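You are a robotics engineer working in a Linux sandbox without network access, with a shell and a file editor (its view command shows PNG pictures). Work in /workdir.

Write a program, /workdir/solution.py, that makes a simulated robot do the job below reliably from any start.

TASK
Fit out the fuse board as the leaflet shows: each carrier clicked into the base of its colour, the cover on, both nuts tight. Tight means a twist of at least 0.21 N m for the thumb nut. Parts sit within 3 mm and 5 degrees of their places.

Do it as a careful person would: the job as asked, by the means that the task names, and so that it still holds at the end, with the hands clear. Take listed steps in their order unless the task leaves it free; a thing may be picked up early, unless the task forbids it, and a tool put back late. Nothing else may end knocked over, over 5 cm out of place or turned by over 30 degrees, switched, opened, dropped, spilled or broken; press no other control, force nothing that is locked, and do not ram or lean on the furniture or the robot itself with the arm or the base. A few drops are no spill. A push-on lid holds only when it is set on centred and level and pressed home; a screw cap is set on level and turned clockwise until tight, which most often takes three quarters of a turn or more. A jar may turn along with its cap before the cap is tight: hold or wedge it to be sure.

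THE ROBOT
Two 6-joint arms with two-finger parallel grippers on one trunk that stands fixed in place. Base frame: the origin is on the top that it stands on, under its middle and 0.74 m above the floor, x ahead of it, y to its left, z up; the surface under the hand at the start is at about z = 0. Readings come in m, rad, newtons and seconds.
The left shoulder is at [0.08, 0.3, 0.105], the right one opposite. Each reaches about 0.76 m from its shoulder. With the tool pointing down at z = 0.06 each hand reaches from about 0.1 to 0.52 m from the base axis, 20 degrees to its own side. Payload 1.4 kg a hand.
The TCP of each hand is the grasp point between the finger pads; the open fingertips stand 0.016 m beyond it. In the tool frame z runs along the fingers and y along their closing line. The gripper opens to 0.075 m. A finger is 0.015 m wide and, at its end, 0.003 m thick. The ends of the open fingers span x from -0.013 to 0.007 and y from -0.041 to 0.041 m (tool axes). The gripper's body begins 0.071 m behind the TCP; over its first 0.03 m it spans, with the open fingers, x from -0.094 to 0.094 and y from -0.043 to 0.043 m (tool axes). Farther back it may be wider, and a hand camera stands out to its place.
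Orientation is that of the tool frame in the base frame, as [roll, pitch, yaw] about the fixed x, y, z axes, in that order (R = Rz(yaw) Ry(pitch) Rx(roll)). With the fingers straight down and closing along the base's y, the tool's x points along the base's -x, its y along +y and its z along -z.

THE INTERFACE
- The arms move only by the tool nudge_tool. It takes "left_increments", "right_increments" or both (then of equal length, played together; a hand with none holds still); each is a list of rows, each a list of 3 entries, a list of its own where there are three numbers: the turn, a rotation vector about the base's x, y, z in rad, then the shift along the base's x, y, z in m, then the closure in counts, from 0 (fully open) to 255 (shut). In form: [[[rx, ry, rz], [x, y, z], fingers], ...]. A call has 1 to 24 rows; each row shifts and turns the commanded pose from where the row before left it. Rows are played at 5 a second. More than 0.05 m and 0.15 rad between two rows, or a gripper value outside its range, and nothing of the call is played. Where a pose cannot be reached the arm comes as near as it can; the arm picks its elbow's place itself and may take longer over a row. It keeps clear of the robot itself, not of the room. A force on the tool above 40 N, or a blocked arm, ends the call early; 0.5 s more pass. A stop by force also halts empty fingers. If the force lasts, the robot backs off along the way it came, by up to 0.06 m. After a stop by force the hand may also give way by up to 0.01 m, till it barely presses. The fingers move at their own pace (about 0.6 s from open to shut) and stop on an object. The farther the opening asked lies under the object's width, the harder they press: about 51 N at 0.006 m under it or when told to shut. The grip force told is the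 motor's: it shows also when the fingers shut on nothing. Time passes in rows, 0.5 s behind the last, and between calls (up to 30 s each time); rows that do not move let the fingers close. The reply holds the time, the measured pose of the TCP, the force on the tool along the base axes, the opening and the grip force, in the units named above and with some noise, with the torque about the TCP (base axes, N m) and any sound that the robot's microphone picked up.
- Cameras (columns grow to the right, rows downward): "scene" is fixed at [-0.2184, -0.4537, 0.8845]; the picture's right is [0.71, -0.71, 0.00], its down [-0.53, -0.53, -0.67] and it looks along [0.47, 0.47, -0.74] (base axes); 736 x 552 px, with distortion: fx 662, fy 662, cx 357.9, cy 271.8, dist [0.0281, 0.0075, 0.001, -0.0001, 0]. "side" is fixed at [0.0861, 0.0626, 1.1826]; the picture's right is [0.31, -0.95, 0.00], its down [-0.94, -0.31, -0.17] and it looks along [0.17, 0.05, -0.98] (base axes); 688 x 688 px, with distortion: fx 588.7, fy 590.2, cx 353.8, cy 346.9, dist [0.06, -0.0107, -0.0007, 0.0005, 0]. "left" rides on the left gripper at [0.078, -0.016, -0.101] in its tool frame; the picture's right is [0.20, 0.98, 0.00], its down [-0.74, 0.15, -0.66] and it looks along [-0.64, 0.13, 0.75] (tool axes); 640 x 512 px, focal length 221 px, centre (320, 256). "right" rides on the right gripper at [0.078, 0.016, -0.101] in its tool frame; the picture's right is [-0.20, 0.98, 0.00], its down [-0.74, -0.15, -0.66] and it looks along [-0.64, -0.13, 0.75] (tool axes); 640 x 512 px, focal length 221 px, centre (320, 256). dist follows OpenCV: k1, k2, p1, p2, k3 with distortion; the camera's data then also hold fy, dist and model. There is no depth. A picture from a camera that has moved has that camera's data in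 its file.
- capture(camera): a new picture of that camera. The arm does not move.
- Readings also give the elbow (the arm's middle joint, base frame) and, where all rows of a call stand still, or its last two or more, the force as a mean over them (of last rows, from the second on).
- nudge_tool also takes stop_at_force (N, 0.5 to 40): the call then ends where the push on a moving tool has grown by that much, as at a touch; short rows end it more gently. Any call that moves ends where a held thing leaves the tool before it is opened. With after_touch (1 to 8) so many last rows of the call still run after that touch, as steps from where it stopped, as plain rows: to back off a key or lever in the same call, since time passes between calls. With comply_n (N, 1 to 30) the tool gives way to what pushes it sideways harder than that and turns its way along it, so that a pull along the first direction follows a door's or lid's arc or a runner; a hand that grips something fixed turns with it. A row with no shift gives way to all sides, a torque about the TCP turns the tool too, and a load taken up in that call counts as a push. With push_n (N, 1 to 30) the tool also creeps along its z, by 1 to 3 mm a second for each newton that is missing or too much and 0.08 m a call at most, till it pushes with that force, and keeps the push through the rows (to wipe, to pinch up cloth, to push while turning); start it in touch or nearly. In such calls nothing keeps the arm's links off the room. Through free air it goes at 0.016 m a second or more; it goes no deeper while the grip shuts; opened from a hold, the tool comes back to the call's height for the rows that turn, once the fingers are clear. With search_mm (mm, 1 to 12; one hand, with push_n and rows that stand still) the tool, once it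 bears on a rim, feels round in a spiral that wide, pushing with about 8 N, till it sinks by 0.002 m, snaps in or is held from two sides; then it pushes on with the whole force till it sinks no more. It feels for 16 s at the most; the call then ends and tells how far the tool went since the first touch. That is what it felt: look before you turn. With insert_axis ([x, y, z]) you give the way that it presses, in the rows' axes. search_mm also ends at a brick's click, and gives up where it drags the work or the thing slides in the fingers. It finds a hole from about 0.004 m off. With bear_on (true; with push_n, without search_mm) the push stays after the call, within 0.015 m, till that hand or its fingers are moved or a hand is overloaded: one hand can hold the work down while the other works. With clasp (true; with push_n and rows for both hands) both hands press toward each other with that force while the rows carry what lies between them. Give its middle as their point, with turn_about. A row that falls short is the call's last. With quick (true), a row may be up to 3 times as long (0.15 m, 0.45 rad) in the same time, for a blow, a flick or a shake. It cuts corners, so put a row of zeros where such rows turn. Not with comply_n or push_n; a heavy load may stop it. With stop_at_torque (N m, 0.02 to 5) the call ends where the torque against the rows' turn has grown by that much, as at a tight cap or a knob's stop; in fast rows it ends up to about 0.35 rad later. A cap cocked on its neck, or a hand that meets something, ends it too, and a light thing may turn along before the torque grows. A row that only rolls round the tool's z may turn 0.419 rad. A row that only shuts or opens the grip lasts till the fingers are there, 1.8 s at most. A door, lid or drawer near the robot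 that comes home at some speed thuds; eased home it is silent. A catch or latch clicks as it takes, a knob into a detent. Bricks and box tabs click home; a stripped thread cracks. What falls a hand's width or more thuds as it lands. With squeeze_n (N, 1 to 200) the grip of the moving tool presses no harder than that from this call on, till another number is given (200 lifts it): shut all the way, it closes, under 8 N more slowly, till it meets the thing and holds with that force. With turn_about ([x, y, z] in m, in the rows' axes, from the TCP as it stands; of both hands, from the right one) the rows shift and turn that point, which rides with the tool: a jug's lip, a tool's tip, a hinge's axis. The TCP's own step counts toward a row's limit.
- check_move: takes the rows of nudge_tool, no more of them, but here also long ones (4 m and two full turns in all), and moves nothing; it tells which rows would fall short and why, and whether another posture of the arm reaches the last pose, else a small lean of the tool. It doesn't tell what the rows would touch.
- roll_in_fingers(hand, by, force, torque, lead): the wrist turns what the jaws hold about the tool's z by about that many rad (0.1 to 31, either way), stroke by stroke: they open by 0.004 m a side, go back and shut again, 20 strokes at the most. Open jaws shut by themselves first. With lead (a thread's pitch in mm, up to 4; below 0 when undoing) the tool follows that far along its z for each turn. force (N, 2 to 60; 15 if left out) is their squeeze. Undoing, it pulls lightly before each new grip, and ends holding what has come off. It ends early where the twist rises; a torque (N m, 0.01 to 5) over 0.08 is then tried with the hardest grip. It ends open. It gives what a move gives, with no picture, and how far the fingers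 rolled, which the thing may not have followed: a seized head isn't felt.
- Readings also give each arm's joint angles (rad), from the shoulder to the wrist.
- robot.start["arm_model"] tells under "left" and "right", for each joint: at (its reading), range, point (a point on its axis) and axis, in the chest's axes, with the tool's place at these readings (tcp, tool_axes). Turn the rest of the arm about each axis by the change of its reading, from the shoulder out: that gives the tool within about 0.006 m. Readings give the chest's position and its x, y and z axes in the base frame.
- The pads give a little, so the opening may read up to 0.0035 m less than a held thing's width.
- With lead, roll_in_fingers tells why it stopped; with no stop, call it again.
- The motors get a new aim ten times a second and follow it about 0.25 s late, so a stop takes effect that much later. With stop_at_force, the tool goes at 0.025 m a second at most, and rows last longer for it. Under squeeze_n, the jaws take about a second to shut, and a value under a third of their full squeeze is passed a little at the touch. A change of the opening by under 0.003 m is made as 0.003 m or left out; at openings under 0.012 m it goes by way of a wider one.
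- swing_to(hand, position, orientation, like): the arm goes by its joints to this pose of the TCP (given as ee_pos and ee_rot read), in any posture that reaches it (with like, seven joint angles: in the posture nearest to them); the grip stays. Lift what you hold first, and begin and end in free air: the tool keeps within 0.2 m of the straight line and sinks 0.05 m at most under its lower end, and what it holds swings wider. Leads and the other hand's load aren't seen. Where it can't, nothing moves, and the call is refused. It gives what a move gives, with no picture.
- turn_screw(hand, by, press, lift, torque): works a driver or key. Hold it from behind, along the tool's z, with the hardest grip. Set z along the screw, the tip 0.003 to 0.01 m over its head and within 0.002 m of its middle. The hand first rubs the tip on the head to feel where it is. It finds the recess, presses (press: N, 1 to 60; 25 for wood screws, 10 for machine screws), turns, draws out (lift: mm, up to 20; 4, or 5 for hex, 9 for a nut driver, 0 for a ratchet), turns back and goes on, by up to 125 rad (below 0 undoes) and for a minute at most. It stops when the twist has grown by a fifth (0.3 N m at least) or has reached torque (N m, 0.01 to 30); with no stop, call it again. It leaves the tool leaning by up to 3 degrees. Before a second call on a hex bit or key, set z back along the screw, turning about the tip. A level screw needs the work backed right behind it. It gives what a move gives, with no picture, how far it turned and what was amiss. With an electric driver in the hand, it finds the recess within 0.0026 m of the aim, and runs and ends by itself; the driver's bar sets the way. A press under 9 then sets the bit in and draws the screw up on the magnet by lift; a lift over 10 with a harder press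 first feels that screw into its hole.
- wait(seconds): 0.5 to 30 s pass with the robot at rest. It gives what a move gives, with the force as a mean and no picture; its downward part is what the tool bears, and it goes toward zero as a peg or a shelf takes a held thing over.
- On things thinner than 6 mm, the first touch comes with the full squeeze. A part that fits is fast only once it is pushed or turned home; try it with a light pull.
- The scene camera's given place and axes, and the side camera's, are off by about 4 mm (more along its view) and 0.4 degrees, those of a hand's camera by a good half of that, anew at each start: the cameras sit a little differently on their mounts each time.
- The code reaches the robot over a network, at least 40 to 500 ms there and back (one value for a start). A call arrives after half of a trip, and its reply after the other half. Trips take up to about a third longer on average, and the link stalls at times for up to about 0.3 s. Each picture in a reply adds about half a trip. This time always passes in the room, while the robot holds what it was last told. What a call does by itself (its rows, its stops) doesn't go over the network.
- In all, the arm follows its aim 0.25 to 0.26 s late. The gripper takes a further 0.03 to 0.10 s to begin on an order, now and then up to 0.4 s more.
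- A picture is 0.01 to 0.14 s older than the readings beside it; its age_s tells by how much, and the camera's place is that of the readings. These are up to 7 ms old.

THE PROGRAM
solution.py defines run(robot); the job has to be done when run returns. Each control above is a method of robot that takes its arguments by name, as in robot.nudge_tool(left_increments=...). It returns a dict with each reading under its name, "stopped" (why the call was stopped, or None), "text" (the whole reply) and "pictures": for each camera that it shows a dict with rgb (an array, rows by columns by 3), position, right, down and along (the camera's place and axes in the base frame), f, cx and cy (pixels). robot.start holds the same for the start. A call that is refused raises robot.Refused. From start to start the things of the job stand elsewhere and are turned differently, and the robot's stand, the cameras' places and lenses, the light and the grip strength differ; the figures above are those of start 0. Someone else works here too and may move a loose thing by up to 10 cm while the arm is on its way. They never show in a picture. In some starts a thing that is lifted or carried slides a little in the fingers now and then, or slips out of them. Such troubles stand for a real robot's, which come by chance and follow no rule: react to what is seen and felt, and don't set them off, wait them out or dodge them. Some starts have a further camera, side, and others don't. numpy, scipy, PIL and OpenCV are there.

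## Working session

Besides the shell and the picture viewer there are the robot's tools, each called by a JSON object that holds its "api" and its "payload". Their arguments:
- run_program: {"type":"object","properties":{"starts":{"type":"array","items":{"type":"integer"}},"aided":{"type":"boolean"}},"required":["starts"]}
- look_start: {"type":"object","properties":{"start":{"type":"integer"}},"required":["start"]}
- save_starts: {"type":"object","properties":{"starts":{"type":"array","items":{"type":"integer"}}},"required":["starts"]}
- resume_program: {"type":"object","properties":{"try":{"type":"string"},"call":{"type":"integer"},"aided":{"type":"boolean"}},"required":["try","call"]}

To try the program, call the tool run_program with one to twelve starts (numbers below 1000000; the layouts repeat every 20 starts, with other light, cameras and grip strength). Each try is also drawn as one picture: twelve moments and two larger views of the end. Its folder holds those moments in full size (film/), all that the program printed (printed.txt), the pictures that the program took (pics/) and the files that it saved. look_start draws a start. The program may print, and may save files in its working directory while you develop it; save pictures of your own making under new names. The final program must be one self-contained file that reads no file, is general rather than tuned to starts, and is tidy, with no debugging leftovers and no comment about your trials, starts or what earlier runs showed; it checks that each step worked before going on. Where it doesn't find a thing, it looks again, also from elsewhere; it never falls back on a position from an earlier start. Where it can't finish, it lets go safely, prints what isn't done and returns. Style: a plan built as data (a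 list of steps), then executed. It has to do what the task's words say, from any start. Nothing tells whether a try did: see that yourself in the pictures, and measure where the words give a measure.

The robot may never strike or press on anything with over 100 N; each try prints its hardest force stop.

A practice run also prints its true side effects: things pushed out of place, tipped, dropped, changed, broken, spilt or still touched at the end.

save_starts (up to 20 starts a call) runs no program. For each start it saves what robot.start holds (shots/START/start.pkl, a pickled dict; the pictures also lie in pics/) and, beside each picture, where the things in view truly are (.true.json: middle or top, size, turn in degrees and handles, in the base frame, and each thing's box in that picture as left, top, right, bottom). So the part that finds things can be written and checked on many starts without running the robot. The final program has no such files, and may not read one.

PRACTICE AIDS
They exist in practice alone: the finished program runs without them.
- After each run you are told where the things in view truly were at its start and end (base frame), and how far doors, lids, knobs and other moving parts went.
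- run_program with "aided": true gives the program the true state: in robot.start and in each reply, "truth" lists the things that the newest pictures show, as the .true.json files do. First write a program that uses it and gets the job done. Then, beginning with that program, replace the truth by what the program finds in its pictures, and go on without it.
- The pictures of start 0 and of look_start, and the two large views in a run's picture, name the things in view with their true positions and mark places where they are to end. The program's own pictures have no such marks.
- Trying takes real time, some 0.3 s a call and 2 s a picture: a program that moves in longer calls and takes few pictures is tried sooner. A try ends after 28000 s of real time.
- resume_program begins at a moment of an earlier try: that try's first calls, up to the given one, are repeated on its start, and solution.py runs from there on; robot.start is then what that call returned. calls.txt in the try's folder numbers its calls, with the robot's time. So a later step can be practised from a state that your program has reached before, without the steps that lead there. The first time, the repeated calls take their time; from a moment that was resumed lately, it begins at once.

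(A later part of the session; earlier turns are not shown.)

```bash
cd /workdir/dev && wc src/*.py && cat src/c_shapes.py src/d_vision.py
```

```text
   177    765   5506 src/a_geometry.py
   145    951   6934 src/b_robot.py
   233   1210   9895 src/c_shapes.py
   225   1525  12124 src/d_vision.py
    95    631   4789 src/e_calibration.py
   174    869   8243 src/f_arm.py
   158    872   7508 src/g_finding.py
   168    983   8939 src/h_world.py
   195   1183  10750 src/i_looking.py
   233   1542  12541 src/j_planning.py
   153    716   7397 src/k_handling.py
   171    980   8185 src/l_fitting.py
    63    389   2481 src/m_plan.py
    48    135   1603 src/n_run.py
  2238  12751 106895 total

# ---------------------------------------------------------------------------- shapes of the things

@dataclass
class Shape:
    """What a thing looks like.

    An edge is its two ends and the normals of the two faces that meet there. A spot is a point
    and a weight: above zero where the thing has its colour, below zero where it has not.
    A pale colour serves to spot the thing, but not to find just how it lies.
    """
    edges: np.ndarray
    solids: np.ndarray = field(default_factory=lambda: NO_SOLIDS)
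    colour: str = None
    spots: np.ndarray = None
    pale: bool = False

    def __add__(self, other):
        return replace(self, edges=np.concatenate([self.edges, other.edges]), solids=join(self.solids, other.solids))

    def coloured(self):
        return self.spots[self.spots[:, 3] > 0, :3]

    def middle(self):
        """The middle of its colour; for one in patches, of the nearest patch."""
        mean = self.coloured.mean(0)
        far = norm(self.coloured - mean, axis=1)
        return mean if far.min() < 0.012 else self.coloured[far.argmin()]

    def painted(self, colour, inside, outside=np.zeros((0, 3))):
        spots = np.r_[np.c_[inside, np.ones(len(inside))], np.c_[outside, -np.ones(len(outside))]]
        return replace(self, colour=colour, spots=spots)

    def at(self, pose):
        edges = self.edges @ pose[:3, :3].T
        edges[:, :2] += pose[:3, 3]
        return Shape(edges, moved(pose, self.solids))


NO_SHAPE = Shape(np.zeros((0, 4, 3)))


def corners(xs, ys):
    return np.array([(xs[1], ys[0]), (xs[1], ys[1]), (xs[0], ys[1]), (xs[0], ys[0])])


def circle(radius, sides=16):
    angles = np.arange(sides) * 2 * np.pi / sides
    return radius * np.c_[np.cos(angles), np.sin(angles)]


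def marking(outline, z):
    """An outline drawn on a face that looks up."""
    up = (0, 0, 1)
    return Shape(np.array([((*a, z), (*b, z), up, up) for a, b in zip(outline, np.roll(outline, -1, 0))]))


def stack(outlines, zs):
    """A convex body through anticlockwise outlines at these heights."""
    rings = np.array([np.c_[outline, np.full(len(outline), z)] for outline, z in zip(outlines, zs)])
    ends = np.roll(rings, -1, 1)
    walls = np.cross((ends - rings)[:-1], np.diff(rings, axis=0))
    walls /= norm(walls, axis=2, keepdims=True)
    up = np.zeros_like(rings[:1]) + (0, 0, 1)
    level = np.stack([rings, ends, np.r_[-up, walls], np.r_[walls, up]], 2)
    rising = np.stack([rings[:-1], rings[1:], walls, np.roll(walls, 1, 1)], 2)
    inner = min(outlines, key=np.ptp) * (0.75 if len(rings[0]) > 8 else 1)
    return Shape(np.r_[level, rising].reshape(-1, 4, 3), box(*zip(inner.min(0), inner.max(0)), (zs[0], zs[-1])))


def prism(outline, zs):
    return stack([outline] * 2, zs)


def block(xs, ys, zs):
    return prism(corners(xs, ys), zs)


def fingers_shape(opening):
    """The outlines of both fingers, as the hand's own camera sees them."""
    outline = np.array([(6.3, 22.8, -48), (6.3, 14.4, -28), (6.1, 7.5, -11), (5.6, 3.1, 16.4), (5.6, 0.3, 16.4),
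                        (-6.3, 0.3, 16.4), (-28.1, 0.3, -11), (-39.9, 0.3, -43)]) * MM + (0, opening / 2, 0)
    return Shape(np.array([(a, b, (1, 0, 0), (-1, 0, 0)) for finger in (outline, outline * (1, -1, 1))
                           for a, b in zip(finger, finger[1:])]))


# Bases and carriers: x runs along them, z points up once they are fitted, the origin is in the body's middle.
BASE_SIZE = np.array([0.0516, 0.0217, 0.0239])
CARRIER_SIZE = np.array([0.0478, 0.0218, 0.023])
BLADE_SIZE = np.array([0.003, 0.0092, 0.0134])
BLADE_XS = (-0.014, 0.014)


def slots():
    return sum((marking(corners(*centred(0.003, 0.010)) + (x, 0), BASE_SIZE[2] / 2) for x in BLADE_XS), NO_SHAPE)


def blades():
    outline, top = corners(*centred(*BLADE_SIZE[:2])), -CARRIER_SIZE[2] / 2
    blade = stack([outline * (0.5, 1), outline], (top - BLADE_SIZE[2], top))
    return sum((blade.at(shift(x)) for x in BLADE_XS), NO_SHAPE)


def lettering(xs, z):
    """Strokes across a label."""
    return Shape(np.array([((x, -0.004, z), (x, 0.004, z), (0, 0, 1), (0, 0, 1)) for x in xs]))


def body_shape(colour, size=np.array([0.0498, 0.0226, 0.0226])):
    """A plain block; by default, what a base and a carrier have in common."""
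    return block(*centred(*size)).painted(colour, skin(*centred(*size - 0.006), 0.009))


def base_shape(colour):
    return body_shape(colour, BASE_SIZE) + slots()


def carrier_shape(colour):
    outline, top, bevel = corners(*centred(*CARRIER_SIZE[:2])), CARRIER_SIZE[2] / 2, 0.003
    body = stack([outline, outline, outline - bevel * np.sign(outline)], (-top, top - bevel, top))
    return replace(body_shape(colour, CARRIER_SIZE - 0.001), edges=body.edges) + blades()


NUT_RADIUS = 0.015
NUT_HEIGHT = 0.016


def nut_shape(colour):
    """A knurled disc on a collar."""
    top = NUT_HEIGHT / 2
    knurl = stack([circle(NUT_RADIUS - bevel, 24) for bevel in (0, 0, 0.001)], (-0.0028, top - 0.001, top))
    knurl.solids = join(*[moved(turn('z', angle * DEG), knurl.solids) for angle in (0, 30, 60)])
    shape = knurl + prism(circle(0.009), (-top, -0.0028)) + marking(circle(0.0036, 10), top)
    ring, others = np.r_[circle(0.008, 8), circle(0.012, 12)], np.r_[circle(0.0005, 3), circle(0.021, 15)]
    return shape.painted(colour, np.c_[ring, np.full(20, top)], np.c_[others, np.full(18, top)])


# The cover and the holder: the origin is under the middle, x runs along the cover.
HOOD = (-0.15, 0.15), (-0.037, 0.037), (0, 0.046)
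HANDLE = (-0.0294, 0.0294), (-0.0077, 0.0077), (0.046, 0.0636)
HOLE_X = 0.132


def cover_shape(colour):
    """The hood is clear, so all of its rim shows; its top edges are rounded."""
    rim = block(*HOOD[:2], (0, 0.0079)) + marking(corners(*np.add(HOOD[:2], (0.0031, -0.0031))), 0.0079)
    hood = block(*np.add(HOOD[:2], (0.0003, -0.0003)), (0.0079, 0.0448))
    shape = replace(block(*HANDLE), pale=True) + Shape(np.r_[rim.edges, hood.edges[4:]])
    level = 0.059, 0.059
    around = skin(*np.add(HANDLE[:2], (-0.016, 0.016)), level, 0.008)
    beside = distances(around, box(*HANDLE)) > 0.012
    return shape.painted(colour, skin(*np.add(HANDLE[:2], (0.003, -0.003)), level, 0.005), around[beside])


def holder_shape(colour):
    shape, top = block(*centred(0.14, 0.1495), (0, 0.02)), 0.02
    holes = list(itertools.product((-0.046, 0, 0.046), (-0.041, 0.041)))
    for hole in holes:
        shape += marking(corners(*centred(0.0122, 0.035)) + hole, top)
    inside = [(x, y + along, top) for x, y in holes for along in (-0.012, 0, 0.012)]
    outside = [(x + across, y, top) for x, y in holes for across in (-0.016, 0.016)] + [(x, 0, top) for x, _ in holes]
    return shape.painted(colour, np.array(inside), np.array(outside))


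# The board: its origin is on the table, under the middle of the row of pockets.
COLOURS = ('red', 'white', 'yellow', 'green', 'black', 'blue')
POCKET_PITCH = 0.039
POCKET_SIZE = (0.0523, 0.0231)
POCKET_DEPTH = 0.010
PANEL_TOP = 0.041
PANEL = (-0.1022, 0.048), (-0.1597, 0.1597), (0.0115, PANEL_TOP)
PLATE = (-0.1221, 0.0667), (-0.1795, 0.1795), (0, 0.0115)
LEGEND = (-0.0796, -0.0431), (-0.1251, 0.1251)
BAR = (-0.095, -0.0835), (-0.0595, 0.0595), (PANEL_TOP, 0.0483)
STUDS = shift(0.0007, 0.132), shift(0.0007, -0.132)
POST_TOP = 0.085
STUD_TOP = 0.106


def pocket_y(colour):
    return (2.5 - COLOURS.index(colour)) * POCKET_PITCH


def board_shape():
    shape = marking(corners(*LEGEND), PANEL_TOP + 0.001) + block(*PANEL) + block(*PLATE)
    shape.solids = join(shape.solids, box(*BAR))
    for colour in COLOURS:
        shape += marking(corners(*centred(*POCKET_SIZE)) + (0, pocket_y(colour)), PANEL_TOP)
    for stud in STUDS:
        shape += (prism(circle(0.007), (PANEL_TOP, POST_TOP)) + prism(circle(0.0028), (POST_TOP, STUD_TOP))).at(stud)
    level = PANEL_TOP, PANEL_TOP
    around = skin(np.add(LEGEND[0], (-0.016, 0.008)), np.add(LEGEND[1], (-0.02, 0.02)), level, 0.008)
    beside = distances(around, box(*LEGEND, (0, 1))) > 0.003
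    return shape.painted('white', skin(*np.add(LEGEND, (0.003, -0.003)), level, 0.008), around[beside])


BOARD = board_shape()


def bench_solids():
    """What is kept clear of, in the board's frame: the leaflet, the cartons beside it and the bench's bounds."""
    leaflet = moved(shift(0.088) @ turn('y', 28 * DEG), box((0, 0.3), (-0.192, 0.238), (-0.01, 0.315)))
    cartons = box((0.05, 0.3), (0.27, 0.62), (0, 0.092)), box((0.04, 0.3), (-0.63, -0.278), (0, 0.092))
    bounds = box((0.3, 1), (-1, 1), (0, 1)), box((-1, 1), (-1, -0.67), (0, 1)), box((-1, 1), (0.85, 1.5), (0, 1))
    return join(leaflet, *cartons, *bounds)


@dataclass(eq=False)
class Kind:
    """A kind of thing: its shape, the boxes that hold it, and the marks that tell it and its top from others."""
    name: str
    shape: callable
    boxes: list
    marks: Shape = None

    def __post_init__(self):
        self.shape = functools.cache(self.shape)
        self.solids = join(*[box(*bounds) for bounds in self.boxes])
        self.points = np.concatenate([skin(*bounds, max(0.012, bounds[0][1] / 8)) for bounds in self.boxes])

    def balls(self, pose):
        return np.c_[put(pose, self.points), np.zeros(len(self.points))]


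BASE = Kind('base', base_shape, [centred(*BASE_SIZE)], slots() + slots() + lettering((-0.002, 0.002), BASE_SIZE[2] / 2))
CARRIER = Kind('carrier', carrier_shape, [centred(*CARRIER_SIZE), ((-0.0153, 0.0153), (-0.005, 0.005), (-0.0255, 0))],
               blades() + lettering(np.linspace(-0.014, 0.014, 6), CARRIER_SIZE[2] / 2))
BODY = Kind('base or carrier', body_shape, [centred(0.0498, 0.0226, 0.0226)])
NUT = Kind('nut', nut_shape, [centred(1.8 * NUT_RADIUS, 1.8 * NUT_RADIUS, NUT_HEIGHT)])
COVER = Kind('cover', cover_shape, [HOOD, HANDLE])
HOLDER = Kind('holder', holder_shape, [centred(0.14, 0.15) + [(0, 0.02)]])

# ---------------------------------------------------------------------------- pictures

def camera_pose(picture):
    pose = shift(*picture['position'])
    u, _, vt = np.linalg.svd(np.array([picture['right'], picture['down'], picture['along']]).T)
    pose[:3, :3] = u @ vt
    return pose


def sample(image, pixels):
    """The image's values at these pixels (an array of any shape), zero outside it."""
    flat = pixels.reshape(-1, 2).astype(np.float32)
    padded = np.resize(flat, (len(flat) // 1024 + 1, 1024, 2))
    values = cv2.remap(image, padded, None, cv2.INTER_LINEAR)
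    return values.reshape((-1,) + image.shape[2:])[:len(flat)].reshape(pixels.shape[:-1] + image.shape[2:])


class View:
    """A picture, the pose of its camera, and what stands in the camera's way (in the camera's frame)."""

    def __init__(self, picture, pose, own_solids=NO_SOLIDS):
        self.picture, self.pose, self.own_solids = picture, pose, own_solids
        self.focal = np.array([picture['f'], picture.get('fy', picture['f'])], float)
        self.centre = np.array([picture['cx'], picture['cy']]) - 0.5
        self.size = np.array(np.shape(picture['rgb'])[1::-1])

    def rgb(self):
        rgb = np.asarray(self.picture['rgb'], np.float32)
        if self.picture.get('dist') is None:
            return rgb
        matrix = np.diag([*self.focal, 1.0])
        matrix[:2, 2] = self.centre
        return cv2.undistort(rgb, matrix, np.array(self.picture['dist'], float))

    def project(self, points):
        """Pixels for points of the camera's frame."""
        return points[..., :2] / np.maximum(points[..., 2:], 1e-4) * self.focal + self.centre

    def pixels(self, points):
        return self.project(put(inv(self.pose), points))

    def rays(self, pixels):
        plane = (pixels - self.centre) / self.focal
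        return np.concatenate([plane, np.ones_like(plane[..., :1])], -1) @ self.pose[:3, :3].T

    def on_level(self, pixels, z):
        rays, eye = self.rays(pixels), self.pose[:3, 3]
        return eye + rays * (z - eye[2]) / np.minimum(rays[..., 2:], -1e-6)

    def shows(self, points, solids=NO_SOLIDS):
        """Which of these points lie in the picture with nothing in front of them."""
        local = put(inv(self.pose), points)
        pixels = self.project(local)
        shown = (local[:, 2] > 0.02) & (pixels > 4).all(1) & (pixels < self.size - 5).all(1)
        shown[shown] = ~hidden(np.zeros(3), local[shown], join(self.own_solids, moved(inv(self.pose), solids)))
        return shown

    def edge_map(self):
        """How clearly an edge runs through each pixel, and which way: gx gx, gx gy, gy gy."""
        smooth = cv2.GaussianBlur(np.log(self.rgb + 25), (0, 0), 1.2)
        gx, gy = cv2.Sobel(smooth, -1, 1, 0) / 8, cv2.Sobel(smooth, -1, 0, 1) / 8
        tensor = np.stack([(gx * gx).sum(2), (gx * gy).sum(2), (gy * gy).sum(2)], -1)
        return tensor / (tensor[..., :1] + tensor[..., 2:] + 0.003)

    def colour_maps(self):
        """For each colour, how surely each pixel has it; the table's wood is the reference for the lighting."""
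        rgb = cv2.GaussianBlur(self.rgb, (0, 0), 0.7) / 255
        hsv = cv2.cvtColor(rgb, cv2.COLOR_RGB2HSV)
        hue, saturation, value = (hsv[..., 0] + 60) % 360 - 60, hsv[..., 1], hsv[..., 2]
        wood = (abs(hue - 30) < 12) & (abs(saturation - 0.53) < 0.22) & (value > 0.3)
        wood_hue, wood_saturation, _ = np.median(np.r_[hsv[wood][::4], [(30, 0.53, 0)] * 500], axis=0)
        golden = hue - wood_hue + 35 * (saturation - wood_saturation)
        chroma = saturation * value
        coloured = ramp(chroma, 0.04, 0.08)
        least = rgb.min(2)
        usual = [cv2.resize(cv2.medianBlur(np.uint8(255 * image[::4, ::4]), 25), tuple(self.size)) / np.float32(255)
                 for image in (least, value)]
        return {
            'cream': ramp(least - usual[0], 0.08, 0.22) * ramp(saturation, 0.5, 0.4),
            'dark': ramp(value / (usual[1] + 0.01), 0.7, 0.45),
            'red': ramp(hue + 22 - 28 * saturation, 9, 4) * ramp(hue, -35, -25) * ramp(chroma, 0.13, 0.2),
            'yellow': ramp(golden, 8, 13) * ramp(hue, 75, 66) * ramp(saturation, 0.2, 0.3) * coloured,
            'brass': ramp(golden, 4, 9) * ramp(hue, 75, 66) * ramp(saturation, 0.2, 0.3) * coloured,
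            'green': ramp(hue, 62, 75) * ramp(hue, 185, 170) * ramp(saturation, 0.15, 0.25) * ramp(chroma, 0.03, 0.06),
            'blue': ramp(hue, 190, 200) * ramp(hue, 265, 250) * ramp(saturation, 0.3, 0.42) * coloured,
            'white': ramp(saturation, wood_saturation * 0.62, wood_saturation * 0.42) * ramp(value, 0.3, 0.45),
            'black': ramp(value, 0.42, 0.32) * ramp(rgb[..., 0] - rgb[..., 2], 0.08, 0.04) * ramp(chroma, 0.13, 0.08),
        }

    def nearest_edges(self, pixels, normals, reach):
        """For each pixel, how far along its normal the best edge lies, and how strong that is."""
        steps = np.arange(-reach - 1.5, reach + 1.6, 0.5)
        line = pixels[:, None] + normals[:, None] * steps[:, None]
        sideways = (normals[:, ::-1] * (1, -1))[:, None]
        profile = sum(sample(self.rgb, line + k * sideways) for k in (-1, 0, 1)) / 3
        strength, sharpness = (norm(values[:, 4:] - values[:, :-4], axis=2) + norm(values[:, 3:-1] - values[:, 1:-3], axis=2)
                               for values in (profile, profile ** 2))
        strength /= profile.mean((1, 2))[:, None] + 50
        steps, rows = steps[3:-3], np.arange(len(pixels))
        peaks = strength[:, 1:-1] * (strength[:, 1:-1] >= np.maximum(strength[:, :-2], strength[:, 2:]))
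        best = ((np.minimum(peaks, 1) + 0.05 * peaks) * np.exp(-0.8 * (steps / reach) ** 2)).argmax(1)
        # Bright sides bleed into dark ones; in squared values, which go as the light, they do not.
        exact = (sharpness[:, 1:-1] * (abs(steps - steps[best, None]) < 0.6)).argmax(1)
        before, middle, after = (sharpness[rows, exact + k] for k in range(3))
        curve = np.minimum(before - 2 * middle + after, -1e-6)
        return steps[exact] + np.clip(0.25 * (before - after) / curve, -0.4, 0.4), peaks[rows, best]


@dataclass
class Trace:
    """Points along the edges of a shape that a view shows."""
    points: np.ndarray
    pixels: np.ndarray
    normals: np.ndarray
    edge: np.ndarray
    slopes: np.ndarray


def trace(view, shape, pose, solids, step=3.0):
    """Slopes tell how many pixels each point moves across its edge for a twist of the shape."""
    local = inv(view.pose) @ pose
    start, end, face, other = np.swapaxes(shape.edges, 0, 1)
    toward = inv(local)[:3, 3] - (start + end) / 2
    distance = norm(toward, axis=1)
    facing, facing_too = ((toward * normal).sum(1) > 0.03 * distance for normal in (face, other))
    rounded = ((face * other).sum(1) > 0.8) & (abs(face[:, 2] - other[:, 2]) < 0.01) & (face[:, 2] < 0.99)
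    visible = np.where(rounded, facing != facing_too, facing | facing_too)
    length = norm(np.cross(end - start, toward), axis=1) / distance ** 2 * view.focal[0]
    counts = np.where(visible, np.clip(length / step, length > 1.5, 100), 0).astype(int)
    edge = np.repeat(np.arange(len(counts)), counts)
    share = (np.arange(len(edge)) - np.repeat(counts.cumsum() - counts, counts) + 1) / (counts[edge] + 1)
    points = start[edge] + (end - start)[edge] * share[:, None]
    shown = view.shows(put(pose, points), join(solids, moved(pose, grown(shape.solids, -0.7 * MM))))
    points, edge = points[shown], edge[shown]
    seen = put(local, points)
    pixels = view.project(seen)
    along = view.project(put(local, points + (end - start)[edge] * 1e-3)) - pixels
    normals = along[:, ::-1] * (-1, 1) / (norm(along, axis=1, keepdims=True) + 1e-12)
    across = normals * view.focal / seen[:, 2:]
    push = np.c_[across, -(across * seen[:, :2]).sum(1) / seen[:, 2]] @ local[:3, :3]
    return Trace(points, pixels, normals, edge, np.c_[push, np.cross(points, push)])


@dataclass
class Fit:
    """A pose found in a picture; weight and pull are the normal equations of its edges, for a twist of it."""
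    pose: np.ndarray
    support: float = 0.0
    count: int = 0
    colour: float = 0.0
    weight: np.ndarray = None
    pull: np.ndarray = None

    @property
    def merit(self):
        return self.support + 0.3 * max(self.colour, 0)


def shown_spots(view, shape, pose, solids):
    """The shape's spots that the view shows, weighted so that the right colour on all of them scores 1."""
    if shape.colour is None:
        return np.zeros((0, 3)), np.zeros(0)
    eye, points = put(inv(pose), view.pose[:3, 3]), shape.spots[:, :3]
    in_line = (distances(points, shape.solids) > 0.003) & hidden(eye, 2 * points - eye, grown(shape.solids, 2 * MM))
    spots = shape.spots[view.shows(put(pose, points), solids) & ~in_line]
    return spots[:, :3], spots[:, 3] / np.where(spots[:, 3] > 0, (spots[:, 3] > 0).sum(), (spots[:, 3] < 0).sum())


def rough_fit(view, shape, pose, doubt, solids):
    """The twist, in standard deviations, that lays the shape best on the picture: a narrowing random search."""
    edges = trace(view, shape, pose, solids, step=5.0)
    spots, weights = shown_spots(view, shape, pose, solids)
    middle, scatter = np.zeros(doubt.shape[1]), np.eye(doubt.shape[1])
    if len(edges.points) < 8:
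        return middle
    nx, ny = edges.normals.T
    match = np.c_[nx * nx - 0.35, 2 * nx * ny, ny * ny - 0.35] / len(nx)
    random, best = np.random.default_rng(0), middle
    for _ in range(10):
        unsure = np.median(norm(edges.slopes @ doubt @ scatter, axis=1))
        if unsure < 0.7:
            break
        blur = np.clip(0.4 * unsure, 0.5, 5)
        tries = middle + 1.2 * random.normal(size=(int(np.clip(250 * unsure, 400, 1500)), len(middle))) @ scatter.T
        tries[0] = best
        poses = inv(view.pose) @ pose @ twist(tries @ doubt.T)
        on_edges = sample(cv2.GaussianBlur(view.edge_map, (0, 0), blur), view.project(put(poses, edges.points)))
        rating = 2 * np.einsum('tpk,pk->t', on_edges, match) - 0.002 * (tries ** 2).sum(1)
        if len(spots) and not shape.pale:
            colour = cv2.GaussianBlur(view.colour_maps[shape.colour], (0, 0), blur)
            rating += sample(colour, view.project(put(poses, spots))) @ weights
        leaders = tries[np.argsort(-rating)[:len(tries) // 25]]
        best, middle = leaders[0], leaders.mean(0)
        scatter = np.linalg.cholesky(0.85 * np.atleast_2d(np.cov(leaders.T)) + 0.1 * scatter @ scatter.T)
    return best


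def fit(view, shape, pose, doubt, solids=NO_SOLIDS, search=True):
    """Lay a shape's edges on those of a picture, starting from a pose that is only this unsure."""
    amount = rough_fit(view, shape, pose, doubt, solids) if search else np.zeros(doubt.shape[1])
    for reach in (3.5, 2.5, 2.0, 1.5):
        found = pose @ twist(doubt @ amount)
        edges = trace(view, shape, found, solids)
        if len(edges.points) < 8:
            return Fit(pose)
        offsets, strength = view.nearest_edges(edges.pixels, edges.normals, reach)
        trust = np.clip(strength / 0.3, 0, 1) ** 2 / 0.3 ** 2 / np.maximum(1, np.bincount(edges.edge)[edges.edge] / 5)
        slopes, step = edges.slopes @ doubt, np.zeros(len(amount))
        for _ in range(4):
            weights = trust / (1 + ((offsets - slopes @ step) / (0.35 * reach)) ** 2) ** 1.5
            step = np.linalg.solve((slopes.T * weights) @ slopes + np.eye(len(step)),
                                   (slopes.T * weights) @ offsets - amount)
        amount = amount + step
    left = offsets - slopes @ step
    support = np.mean(np.clip(strength / 0.25, 0, 1) * np.exp(-(left / 1.0) ** 2))
    weighted = edges.slopes.T * weights
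    found = pose @ twist(doubt @ amount)
    spots, shares = shown_spots(view, shape, found, solids)
    colour = sample(view.colour_maps[shape.colour], view.pixels(put(found, spots))) @ shares if len(spots) else 0.0
    return Fit(found, support, len(left), colour, weighted @ edges.slopes, weighted @ left)
```

```bash
cd /workdir/dev && cat src/g_finding.py src/h_world.py src/i_looking.py
```

```text
# ---------------------------------------------------------------------------- finding things

def grid(xs, ys, step):
    x, y = np.meshgrid(np.arange(*xs, step), np.arange(*ys, step))
    return np.c_[x.ravel(), y.ravel(), np.zeros(x.size)]


def likely_poses(view, shape, places, turns, solids, apart, count):
    """The poses that lay the shape's spots best on its colour: its coloured middle over one of the
    places, turned in one of these ways. They come with their ratings, the best first."""
    spots = shape.spots[np.random.default_rng(0).permutation(len(shape.spots))[:120]]
    inside = spots[:, 3] > 0
    weights = np.where(inside, 1 / inside.sum(), -1 / max((~inside).sum(), 1))
    middles = put(turns, shape.middle)
    colour = cv2.GaussianBlur(view.colour_maps[shape.colour], (0, 0), 1.0)
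    raised = places + (0, 0, middles[:, 2].mean())
    coloured = sample(cv2.dilate(colour, None), view.pixels(raised)) > 0.5
    places = places[coloured][view.shows(raised[coloured], solids)]
    if not len(places):
        return []
    poses = shift(*(places[:, None] - middles * (1, 1, 0)).T) @ turns[:, None]
    ratings = np.array([sample(colour, view.project(put(inv(view.pose) @ row, spots[:, :3]))) @ weights for row in poses])
    best_turn, best = ratings.argmax(0), ratings.max(0)
    found = []
    while len(found) < count and best.max() > 0.25:
        k = best.argmax()
        found.append((best[k], poses[best_turn[k], k]))
        best[norm(places - places[k], axis=1) < apart] = 0
    return found


def find_board(view, solids):
    """The board's likeliest fit in a picture, wherever it stands before the robot."""
    turns = turn('z', np.arange(-45, 46, 3) * DEG)
    guesses = likely_poses(view, BOARD, grid((0.2, 0.7), (-0.5, 0.5), 0.008), turns, solids, 0.03, 6)
    fits = [fit(view, BOARD, pose, spread(10, (2, 2, 3)), solids) for _, pose in guesses]
    return max(fits, key=lambda found: found.support * min(found.count, 200) * found.colour, default=Fit(np.eye(4)))


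QUARTER_TURNS = turn('x', np.arange(4) * 90 * DEG)


def mark_votes(view, pose, solids):
    """How well a picture bears out that a block is a base or a carrier, at each quarter turn about its length."""
    votes = np.zeros((2, 4))
    for (row, kind), quarters in itertools.product(enumerate((BASE, CARRIER)), range(4)):
        shape = kind.shape(None)
        found = fit(view, shape, pose @ QUARTER_TURNS[quarters], spread(1.5, 1.5), solids, search=False)
        marks = trace(view, replace(kind.marks, solids=shape.solids), found.pose, solids)
        if len(marks.points):
            offsets, strength = view.nearest_edges(marks.pixels, marks.normals, 1.5)
            votes[row, quarters] = (np.clip(strength / 0.18, 0, 1) * np.exp(-offsets ** 2) - 0.35).sum()
    return votes


@dataclass(eq=False)
class Thing:
    """A thing on the bench, with the clarity and the eye of the picture that its pose is from."""
    kind: Kind
    colour: str
    pose: np.ndarray
    clarity: float = 0.0
    eye: np.ndarray = None
    votes: np.ndarray = field(default_factory=lambda: np.zeros((2, 4)))
    taken_for: Kind = None
    loose: bool = True

    def __str__(self):
        return f'{self.colour} {self.kind.name}' if self.is_block else self.kind.name

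    @property
    def is_block(self):
        return self.colour in COLOURS

    @property
    def shape(self):
        return self.kind.shape(self.colour)

    @property
    def solids(self):
        return moved(self.pose, self.kind.solids)

    @property
    def middle(self):
        return put(self.pose, self.shape.middle)

    @property
    def foot(self):
        """The point under its origin at the level of its lowest face."""
        return self.pose[:3, 3] + (0, 0, (self.kind.points @ self.pose[2, :3].round()).min())

    def clarity_in(self, view, solids):
        shown = view.shows(put(self.pose, self.shape.coloured), solids).mean()
        return shown ** 3 * 0.2 / max(norm(self.middle - view.pose[:3, 3]), 0.2)

    def fit_in(self, view, solids, across_mm, up_mm, tilt_deg, turn_deg, shape=None):
        doubt = spread((across_mm, across_mm, up_mm), (tilt_deg, tilt_deg, 0.01 if self.kind is NUT else turn_deg))
        return fit(view, shape or self.shape, self.pose, respread(doubt, shift(*-self.pose[:3, 3]) @ self.pose), solids)

    def chances(self):
        """For a block, its votes with what is usual: a base mostly stands and a carrier mostly lies."""
        ups = (self.pose @ QUARTER_TURNS)[:, 2, 2]
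        return self.votes + 4 * np.array([ups > 0.7, abs(ups) < 0.7])

    def lead_as(self, kind):
        as_base, as_carrier = self.chances().max(1)
        return (as_base - as_carrier) * {BASE: 1, CARRIER: -1}.get(kind, 0)

    @property
    def lead(self):
        return np.diff(np.sort(self.chances().ravel()))[-1] if self.is_block else np.inf

    def decide(self):
        chances = self.chances() + 1000 * np.array([[self.taken_for is BASE], [self.taken_for is CARRIER]])
        row, quarters = np.unravel_index(chances.argmax(), (2, 4))
        self.kind, self.pose = (BASE, CARRIER)[row], self.pose @ QUARTER_TURNS[quarters]
        self.votes = np.roll(self.votes, -quarters, 1)

    def seen_at(self, pose, view, solids):
        """Take in a sighting: its pose unless a clearer one is known, and what it tells of a block's kind."""
        if self.is_block:
            alike = pose @ np.r_[QUARTER_TURNS, turn('z', np.pi) @ QUARTER_TURNS]
            pose = alike[gap(self.pose, alike)[1].argmin()]
        clarity = replace(self, pose=pose).clarity_in(view, solids)
        if clarity > 0.8 * self.clarity or norm(pose[:3, 3] - self.pose[:3, 3]) > 0.015 / clarity:
            self.pose, self.clarity, self.eye = pose, clarity, view.pose[:3, 3]
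        if self.is_block and self.lead < 25:
            self.votes = self.votes + mark_votes(view, pose, solids)
            self.decide()


def convincing(found, kind, expected=False):
    """Whether a fit is good enough; where a thing is expected, shade and glare may take the colour from it."""
    support, count, colour, support_if_expected = {
        NUT: (0.5, 18, 0.4, 0.5), COVER: (0.68, 200, 0.4, 0.52), HOLDER: (0.7, 100, 0.5, 0.7)}.get(kind, (0.58, 25, 0.5, 0.58))
    by_edges = expected and found.support > support_if_expected
    return found.count > count and (by_edges or found.support > support and found.colour > colour)


def sightings(view, wanted, places, solids):
    """The things of these kinds and colours that a picture shows, resting on these places."""
    found, things, eye = [], [], view.pose[:3, 3]
    for kind, colour in wanted:
        rest = shift(z=-kind.points[:, 2].min())
        turns = rest[None] if kind is NUT else turn('z', np.arange(0, 180, 10) * DEG) @ rest
        for rating, pose in likely_poses(view, kind.shape(colour), places, turns, solids, 0.025, 9 if kind is COVER else 4):
            thing = Thing(kind, colour, pose)
            if rating > 0.38 and thing.clarity_in(view, solids) > 0.25:
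                laid = thing.fit_in(view, solids, 4, 1.8, 0.7, 6)
                if convincing(laid, kind):
                    found.append((laid.support + 0.5 * laid.colour, replace(thing, pose=laid.pose)))
    for _, thing in sorted(found, key=lambda sighting: -sighting[0]):
        behind = eye + 1.2 * (thing.middle - eye)
        if not hidden(eye, behind[None], grown(join(*[other.solids for other in things]), 0.003))[0]:
            things.append(thing)
    return things


# ---------------------------------------------------------------------------- the bench as it is known

class World:
    """The arms, the board and the things that have been seen; it knows where there is room."""
    BEFORE_LOOKING = join(box((0.13, 1), (-1, 1), (0, 0.07)), box((0.52, 1), (-1, 1), (0, 1)))
    BODY_ROOM = 0.018
    TRAVEL_ROOMS = 0.025, 0.016, 0.01

    def __init__(self, robot):
        self.robot = robot
        self.calibration = Calibration()
        self.arms = [Arm(robot, name, self.calibration) for name in SIDES]
        self.things, self.eyes, self.lost_at, self.fitted = [], [], [], {}
        self.unseen = self.BEFORE_LOOKING[:1]
        self.random = np.random.default_rng(0)

    @property
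    def board(self):
        return self.calibration.board()

    def other(self, arm):
        return self.arms[self.arms[0] is arm]

    def fixed_solids(self):
        if self.calibration.board_guess is None:
            return self.BEFORE_LOOKING
        return moved(self.board, join(BOARD.solids, bench_solids()))

    def thing_solids(self, without=()):
        return join(*[thing.solids for thing in self.things if thing not in without])

    def scenery(self, arm, without=()):
        """All that an arm could run into, but for the arms, its own load and the table."""
        plate, column = foot_solids(-arm.side)
        robot = join([plate], grown(join([column], MAST), self.BODY_ROOM))
        return join(self.fixed_solids(), self.unseen, self.thing_solids([arm.load, *without]), robot)

    def obstacles(self, arm, without=(), other_q=None):
        return join(self.scenery(arm, without), self.other(arm).solids(other_q))

    def screens(self, arm, without=()):
        """What may hide something from a hand's camera, but for the board and the hand itself."""
        other = self.other(arm)
        return join(moved(self.board, bench_solids()), self.thing_solids(without), MAST, foot_solids(1), foot_solids(-1),
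                    grown(other.solids(), -0.002))

    def resting_places(self):
        """Points on the bench and on the holder where a loose thing may lie."""
        bench = grid((-0.02, 0.75), self.board[1, 3] + np.array([-0.64, 0.64]), 0.005)
        bench = bench[distances(put(inv(self.board), bench), box(*PANEL[:2], (-1, 1))) > 0]
        on_holder = [put(thing.pose, grid(*HOLDER.boxes[0][:2], 0.005) + (0, 0, HOLDER.boxes[0][2][1]))
                     for thing in self.things if thing.kind is HOLDER]
        return np.concatenate([bench, *on_holder])

    def is_complete(self):
        """Whether all things of the job are known."""
        colours = [thing.colour for thing in self.things]
        return {'cream', 'dark'} <= set(colours) and all(colours.count(colour) >= 2 for colour in (*COLOURS, 'brass'))

    def notice(self, view, screens):
        """Bring the list of things up to date with a picture: the big ones first, as they hide small ones."""
        eye = view.pose[:3, 3]
        self.eyes.append(eye)
        for wanted in ([(HOLDER, 'dark'), (COVER, 'cream')], [(NUT, 'brass')] + [(BODY, colour) for colour in COLOURS]):
            sought = [thing for thing in self.things if thing.loose and thing.colour in [colour for _, colour in wanted]]
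            firm = [thing.solids for thing in self.things
                    if not thing.loose or thing.kind in (HOLDER, COVER) and thing not in sought]
            solids = join(screens, moved(self.board, BOARD.solids), *firm)
            places = self.resting_places()
            seen = [self.enter(sighting, view, solids)
                    for sighting in sightings(view, wanted, places[norm(places - eye, axis=1) < 0.6], solids)]
            for thing in sought:
                if thing not in seen and thing in self.things:
                    self.miss(thing, view, join(solids, self.thing_solids([thing])))

    def enter(self, sighting, view, solids):
        """List a sighting, as a thing that is known already or as a new one."""
        single = sighting.kind in (COVER, HOLDER)
        rivals = [thing for thing in self.things if thing.loose and (
            thing.kind is sighting.kind if single else norm(thing.middle - sighting.middle) < 0.028)]
        thing = next((thing for thing in rivals if thing.colour == sighting.colour), sighting)
        thing.seen_at(sighting.pose, view, solids)
        if thing is sighting and any(rival.clarity > thing.clarity for rival in rivals):
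            return None
        self.things = [thing] + [other for other in self.things if other not in rivals and not (
            single and other.loose and hidden(other.eye, other.middle[None], thing.solids)[0])]
        return thing

    def miss(self, thing, view, solids):
        """A picture that should show a thing does not: doubt it if its edges are gone, strike it out if its colour is too."""
        clarity = thing.clarity_in(view, solids)
        around = thing.middle + np.c_[circle(0.03, 8), np.zeros(8)]
        if clarity > min(0.5, 0.7 * thing.clarity) and view.shows(around).all():
            found = thing.fit_in(view, solids, 4, 2, 1, 4)
            if found.support < 0.72:
                thing.clarity *= 0.7
                if found.colour < 0.3 or thing.clarity < 0.2:
                    self.things.remove(thing)

    def lose(self, thing):
        """Strike out a thing that is gone, and note where to look for it first."""
        if thing in self.things:
            self.things.remove(thing)
        self.lost_at = [thing.middle * (1, 1, 0) + (0, 0, 0.03)] * 3

    def room(self, arm, q, solids, opening, load=NO_BALLS):
        """How near the arm, its hand and the balls of a load come to anything, at these joint readings."""
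        offsets, seat = self.calibration.errors(arm.side, q)
        links = link_poses(arm.side, q + offsets)
        hand = put_balls(links[-1] @ seat, np.r_[hand_balls(arm.side, round(opening / MM)), load])
        balls = np.concatenate([hand, arm_balls(arm.side, q + offsets)], -2)
        return np.minimum.reduce([clearance(balls, join(solids, TABLE)), clearance(hand, foot_solids(arm.side, plate=0.05)),
                                  clearance(put_balls(inv(links[1]), hand), UPPER_ARM)])

    def route(self, arm, goal, solids, wanted_room):
        """Postures to pass on the way to these joint readings: the shortest free way among random ones, if any."""
        def room(q):
            return self.room(arm, q, solids, arm.opening, arm.load_balls())

        def free(a, b):
            path = np.linspace(a, b, int(abs(b - a).max() / 0.04) + 3)
            tips = tool_pose(arm.side, path)[:, :3, 3]
            needed = [end_room - MM + 10 * wanted_room * norm(tips - tip, axis=1) for end_room, tip in zip(end_rooms, end_tips)]
            needed = np.minimum(np.minimum(*needed), wanted_room)
            return all((room(path[k::3]) >= needed[k::3]).all() for k in (1, 2, 0))

        ends = np.array([arm.q, goal])
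        end_rooms, end_tips = room(ends), tool_pose(arm.side, ends)[:, :3, 3]
        if free(*ends):
            return [goal]
        rises = shift(z=np.array([[0.025], [0.05], [0.08], [0.12]]))
        tools = tool_pose(arm.side, np.linspace(*ends, 4))
        raised = joints_for(arm.side, np.r_[rises @ tools, tools @ inv(rises)]).reshape(-1, 6)
        scattered = self.random.uniform(ends.min(0), ends.max(0), (80, 6)) + self.random.normal(0, 0.25, (80, 6))
        scattered[::2, 1:4] = self.random.normal((-0.1, 1.6, 1.1), 0.25, (40, 3))
        stops = np.r_[raised, scattered, self.random.normal(ends, 0.2, (30, 2, 6)).reshape(-1, 6)]
        stops = stops[slack(stops) > 0.03]
        stops = np.r_[ends, stops[room(stops) > 0.6 * wanted_room]]
        places = np.c_[stops, 8 * tool_pose(arm.side, stops)[:, :3, 3]]
        cost, checked = norm(places[:, None] - places, axis=2) + 0.5, set()
        for _ in range(200):
            way, before = [0], dijkstra(cost, indices=1, return_predecessors=True)[1]
            while way[-1] != 1 and before[way[-1]] >= 0:
                way.append(before[way[-1]])
            if way[-1] != 1:
                break
            for leg in zip(way, way[1:]):
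                if leg not in checked and not free(*stops[list(leg)]):
                    cost[leg] = cost[leg[::-1]] = np.inf
                    break
                checked.add(leg)
            else:
                return list(stops[way[1:]])
        return []

    def travel(self, arm, goal):
        """Take an arm, and what it holds, through free air to these joint readings."""
        if slack(goal) < -0.02:
            raise Trouble('a pose is out of reach')
        arm.find_aim()
        routes = (self.route(arm, goal, self.obstacles(arm), room) for room in self.TRAVEL_ROOMS)
        stops = next(filter(None, routes), None)
        if not stops:
            raise Trouble('there is no free way')
        for stop in stops:
            arm.glide(stop)


# ---------------------------------------------------------------------------- looking around

class Scout:
    """Takes the hands' cameras to where they see what is wanted, and tells the world what they saw."""

    def __init__(self, world):
        self.world = world

    def park(self, arm):
        self.world.travel(arm, arm.parked)

    def bring(self, arm, q):
        """Take one arm to these readings, once the other one is out of its way."""
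        other = self.world.other(arm)
        if abs(other.q - other.parked).max() > 0.1:
            self.park(other)
        self.world.travel(arm, q)

    def glance(self, arm):
        """Take a picture and, if it shows the board, learn from it where the hand is."""
        world, view = self.world, arm.picture()
        view.board_found = world.calibration.learn(arm.side, arm.q, view, BOARD, world.screens(arm))
        arm.carry_load()
        return view

    def look(self, arm):
        view = self.glance(arm)
        self.world.notice(view, self.world.screens(arm, without=self.world.things))
        return view

    def hiding(self, arm, thing):
        """All that may hide a thing from a hand's camera, but for the hand itself."""
        return join(self.world.screens(arm, without=[thing]), moved(self.world.board, BOARD.solids))

    def inspect(self, arm, thing):
        """From close by, find just how a loose thing lies (it may stand on its blades or lean), and what is around it."""
        world, view = self.world, self.glance(arm)
        solids, ray = self.hiding(arm, thing), thing.middle - view.pose[:3, 3]
        ray[2] = min(ray[2], -0.4 * norm(ray))
        shape = (BODY if thing.is_block else thing.kind).shape(thing.colour)
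        guesses = (0, 2, 0), (0.003, 9, 0.06), (0.012, 2, 0.04), (-0.012, 2, 0.04)
        fits = [(replace(thing, pose=along(ray * rise / ray[2]) @ thing.pose).fit_in(view, solids, 6, 5, tilt, 5, shape), doubt)
                for rise, tilt, doubt in guesses[:4 if thing.is_block else 2]]
        found = max(fits, key=lambda offer: offer[0].merit - offer[1])[0]
        seen = convincing(found, thing.kind, expected=thing.kind is COVER)
        if seen:
            if abs(found.pose[2, 3] - thing.pose[2, 3]) > 0.008:
                thing.votes = np.zeros((2, 4))
            thing.clarity = 0
            thing.seen_at(found.pose, view, solids)
            level, leaning = (replace(thing, pose=pose).fit_in(view, solids, 3, 3, tilt, 2)
                              for pose, tilt in ((levelled(thing.pose), 1.5), (thing.pose, 5)))
            thing.pose = (leaning if leaning.support > level.support + 0.06 else level).pose
            if abs(thing.pose[2, :3]).max() > np.cos(5 * DEG):
                hand = arm.pose
                world.calibration.learn_level(arm.side, arm.q, thing.foot)
                thing.pose, view.pose = arm.pose @ inv(hand) @ [thing.pose, view.pose]
            thing.clarity, thing.loose = 1.3, False
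        else:
            world.lose(thing)
        world.notice(view, world.screens(arm, without=world.things))
        thing.loose = True
        if not seen:
            raise Trouble(f'the {thing} is not where it was')

    def locate(self, view, thing, solids, mm=2.0, degrees=1.5):
        """Refine the pose of a thing that is known about this well; tells whether the picture shows it there."""
        found = thing.fit_in(view, solids, mm, mm, degrees, degrees)
        seen = convincing(found, thing.kind, expected=not thing.loose or thing.kind is COVER)
        if seen:
            thing.pose = found.pose
        return seen or thing.kind is not COVER and found.colour > 0.4

    def measure_hold(self, arm, view):
        """See how the load sits in the fingers: it can have slid along them, but not across."""
        thing, grip = arm.load, arm.held_by
        hold = twist(untwist(arm.hold @ grip.tool) * (1, 0, 1, 0, 1, 0)) @ inv(grip.tool)
        solids, best = self.hiding(arm, thing), (0, None)
        for mm, degrees, liking in ((0.8, 0.5, 0.09), (2.5, 1.5, 0.03), (7, 7, 0)):
            doubt = respread(spread((mm, min(mm, 1.5), mm), (0.6, degrees, 0.6)), hold)
            found = fit(view, thing.shape, arm.pose @ hold, doubt, solids, search=mm > 1)
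            between_pads = distances(put(arm.pose, PAD), moved(found.pose, thing.kind.solids)) < 0.003
            if between_pads and convincing(found, thing.kind, expected=True):
                best = max(best, (found.merit + liking - 3 * gap(found.pose, thing.pose)[0], found.pose), key=first)
        if not best[0]:
            raise Trouble(f'the {thing} is not seen in the hand')
        arm.hold = inv(arm.pose) @ best[1]
        arm.carry_load()

    def find(self, kind, colour):
        """The loose thing of this kind and colour; if none is known for sure, the bench is looked over again."""
        def alike():
            return [thing for thing in self.world.things if thing.loose and thing.colour == colour]

        def enough():
            return len(alike()) > (kind is BASE) or any(thing.lead_as(kind) > 8 for thing in alike())

        while self.world.lost_at and not enough():
            with contextlib.suppress(Trouble):
                self.look_at(self.world.lost_at.pop() + np.c_[circle(0.06, 8), np.zeros(8)], 0.24)
        for _ in range(3):
            if not enough():
                self.survey(enough)
        if not alike():
            raise Trouble(f'no {colour} {kind.name} was found')
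        best = max(alike(), key=lambda thing: thing.lead_as(kind) + thing.clarity)
        for thing in alike():
            if thing.is_block:
                thing.taken_for = kind if thing is best else None
                thing.decide()
        return best

    def lock_on(self):
        """Find the board, and from it where each hand truly is."""
        world = self.world
        for arm in world.arms:
            arm.grip(0.004)
            self.park(arm)
        for swing, arm in itertools.product((40, 20, 60, 0), world.arms):
            self.bring(arm, posture(arm.side, swing * DEG, 0.27, 0.2, 30 * DEG))
            found = find_board(arm.picture(), world.other(arm).solids())
            if found.support > 0.7 and found.count > 300 and found.colour > 0.55:
                world.calibration.board_guess = shift(*found.pose[:2, 3]) @ turn('z', heading(found.pose))
                break
        else:
            raise Trouble('the board was not found')
        for arm in (arm, world.other(arm)):
            found = 0
            for distance in (0.34, 0.3, 0.26, 0.36, 0.3, 0.26, 0.3):
                if found < 3:
                    found += self.look_at(put(world.board, skin(*LEGEND, (0.045, 0.045), 0.05)), distance, [arm]).board_found
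            if not found:
                raise Trouble(f'the {arm.name} hand does not see the board')

    def look_at(self, points, distance, arms=None, subject=None):
        """Take a picture of these points from about this far, and from elsewhere than the last ones."""
        world, middle, offers = self.world, points.mean(0), []
        for arm in arms or world.arms:
            count, random = 600, world.random
            outward = np.arctan2(middle[1] - arm.side * SHOULDER[1], middle[0] - SHOULDER[0])
            tools = tool_down(outward + random.normal(0, 35 * DEG, count), random.uniform(-20, 55, count) * DEG)
            tools = tools @ turn('x', random.normal(0, 8 * DEG, count))
            ahead = np.c_[-random.uniform(0.05, 0.35, count), random.normal(0, 0.2, count), np.ones(count)]
            sights = np.einsum('nij,nj->ni', tools[:, :3, :3], ahead / norm(ahead, axis=1, keepdims=True))
            eyes = middle - sights * distance * random.uniform(0.9, 1.3, (count, 1))
            tools[:, :3, 3] = eyes - put(tools, arm.mount[:3, 3])
            q = world.calibration.readings_for(arm.side, tools)
            novelty = norm(eyes[:, None] - np.reshape([np.ones(3)] + world.eyes[-4:], (-1, 3)), axis=2).min(1)
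            merit = (ramp(novelty, 0, 0.5 * distance) - sights[:, 2] - 1.5 * norm(eyes - middle, axis=1) / distance
                     - 0.08 * norm(q - arm.q, axis=1))
            offers += [(merit[k], arm, q[k], tools[k]) for k in np.flatnonzero(slack(q) > 0.08)]
        screens = join(world.fixed_solids(), world.thing_solids([subject]))
        screens = screens[[distances(points, solid[None]).min() > 0 for solid in screens]]
        for _, arm, q, tool in sorted(offers, key=lambda offer: -offer[0]):
            if (arm.view_from(tool, arm.opening).shows(points, screens).mean() > 0.7
                    and world.room(arm, q, world.obstacles(arm, other_q=world.other(arm).parked), arm.opening) > 0.02):
                self.bring(arm, q)
                return self.look(arm)
        raise Trouble('there is no place to look from')

    def survey(self, enough=lambda: False):
        """Look over the bench, view by view, till all of it has been seen well or enough has been found."""
        world, fixed = self.world, self.world.fixed_solids()
        for arm in world.arms:
            self.park(arm)
            arm.grip(0.004)
        places = grid((0.02, 0.7), (-0.72, 0.72), 0.03) + (0, 0, 0.02)
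        places = places[(distances(places, join(fixed, MAST)) > 0.005) & (abs(places[:, 1] - world.board[1, 3]) < 0.62)]
        offers = []
        for arm in world.arms:
            swing, reach, pitch = world.random.uniform((-100 * DEG, 0.15, 5 * DEG), (100 * DEG, 0.4, 40 * DEG), (120, 3)).T
            q = posture(arm.side, swing, reach, world.random.uniform(0.14, 0.22, 120), pitch)
            q = q[slack(q) > 0.05]
            obstacles = world.obstacles(arm, other_q=world.other(arm).parked)
            for q in q[world.room(arm, q, obstacles, arm.opening) > 0.03]:
                view = arm.view_from(world.calibration.hand(arm.side, q), arm.opening)
                sights = view.pose[:3, 3] - places
                far = norm(sights, axis=1)
                seen = view.shows(places, join(fixed, MAST, foot_solids(arm.side))) & view.shows(places + (0, 0, 0.03))
                offers.append((arm, q, seen * ramp(far, 0.55, 0.3) * ramp(sights[:, 2] / far, 0.45, 0.75)))
        wanted, chosen = np.full(len(places), 1.5), []
        while len(chosen) < 20:
            arm, q, sight = max(offers, key=lambda offer: np.minimum(offer[2], wanted) @ wanted)
            if np.minimum(sight, wanted) @ wanted < 4:
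                break
            wanted = np.maximum(wanted - sight, 0)
            chosen.append((arm, q))
        for arm, q in sorted(chosen, key=lambda offer: (offer[0].side, offer[1][0])):
            if enough():
                break
            self.bring(arm, q)
            self.look(arm)
        world.unseen = NO_SOLIDS
```

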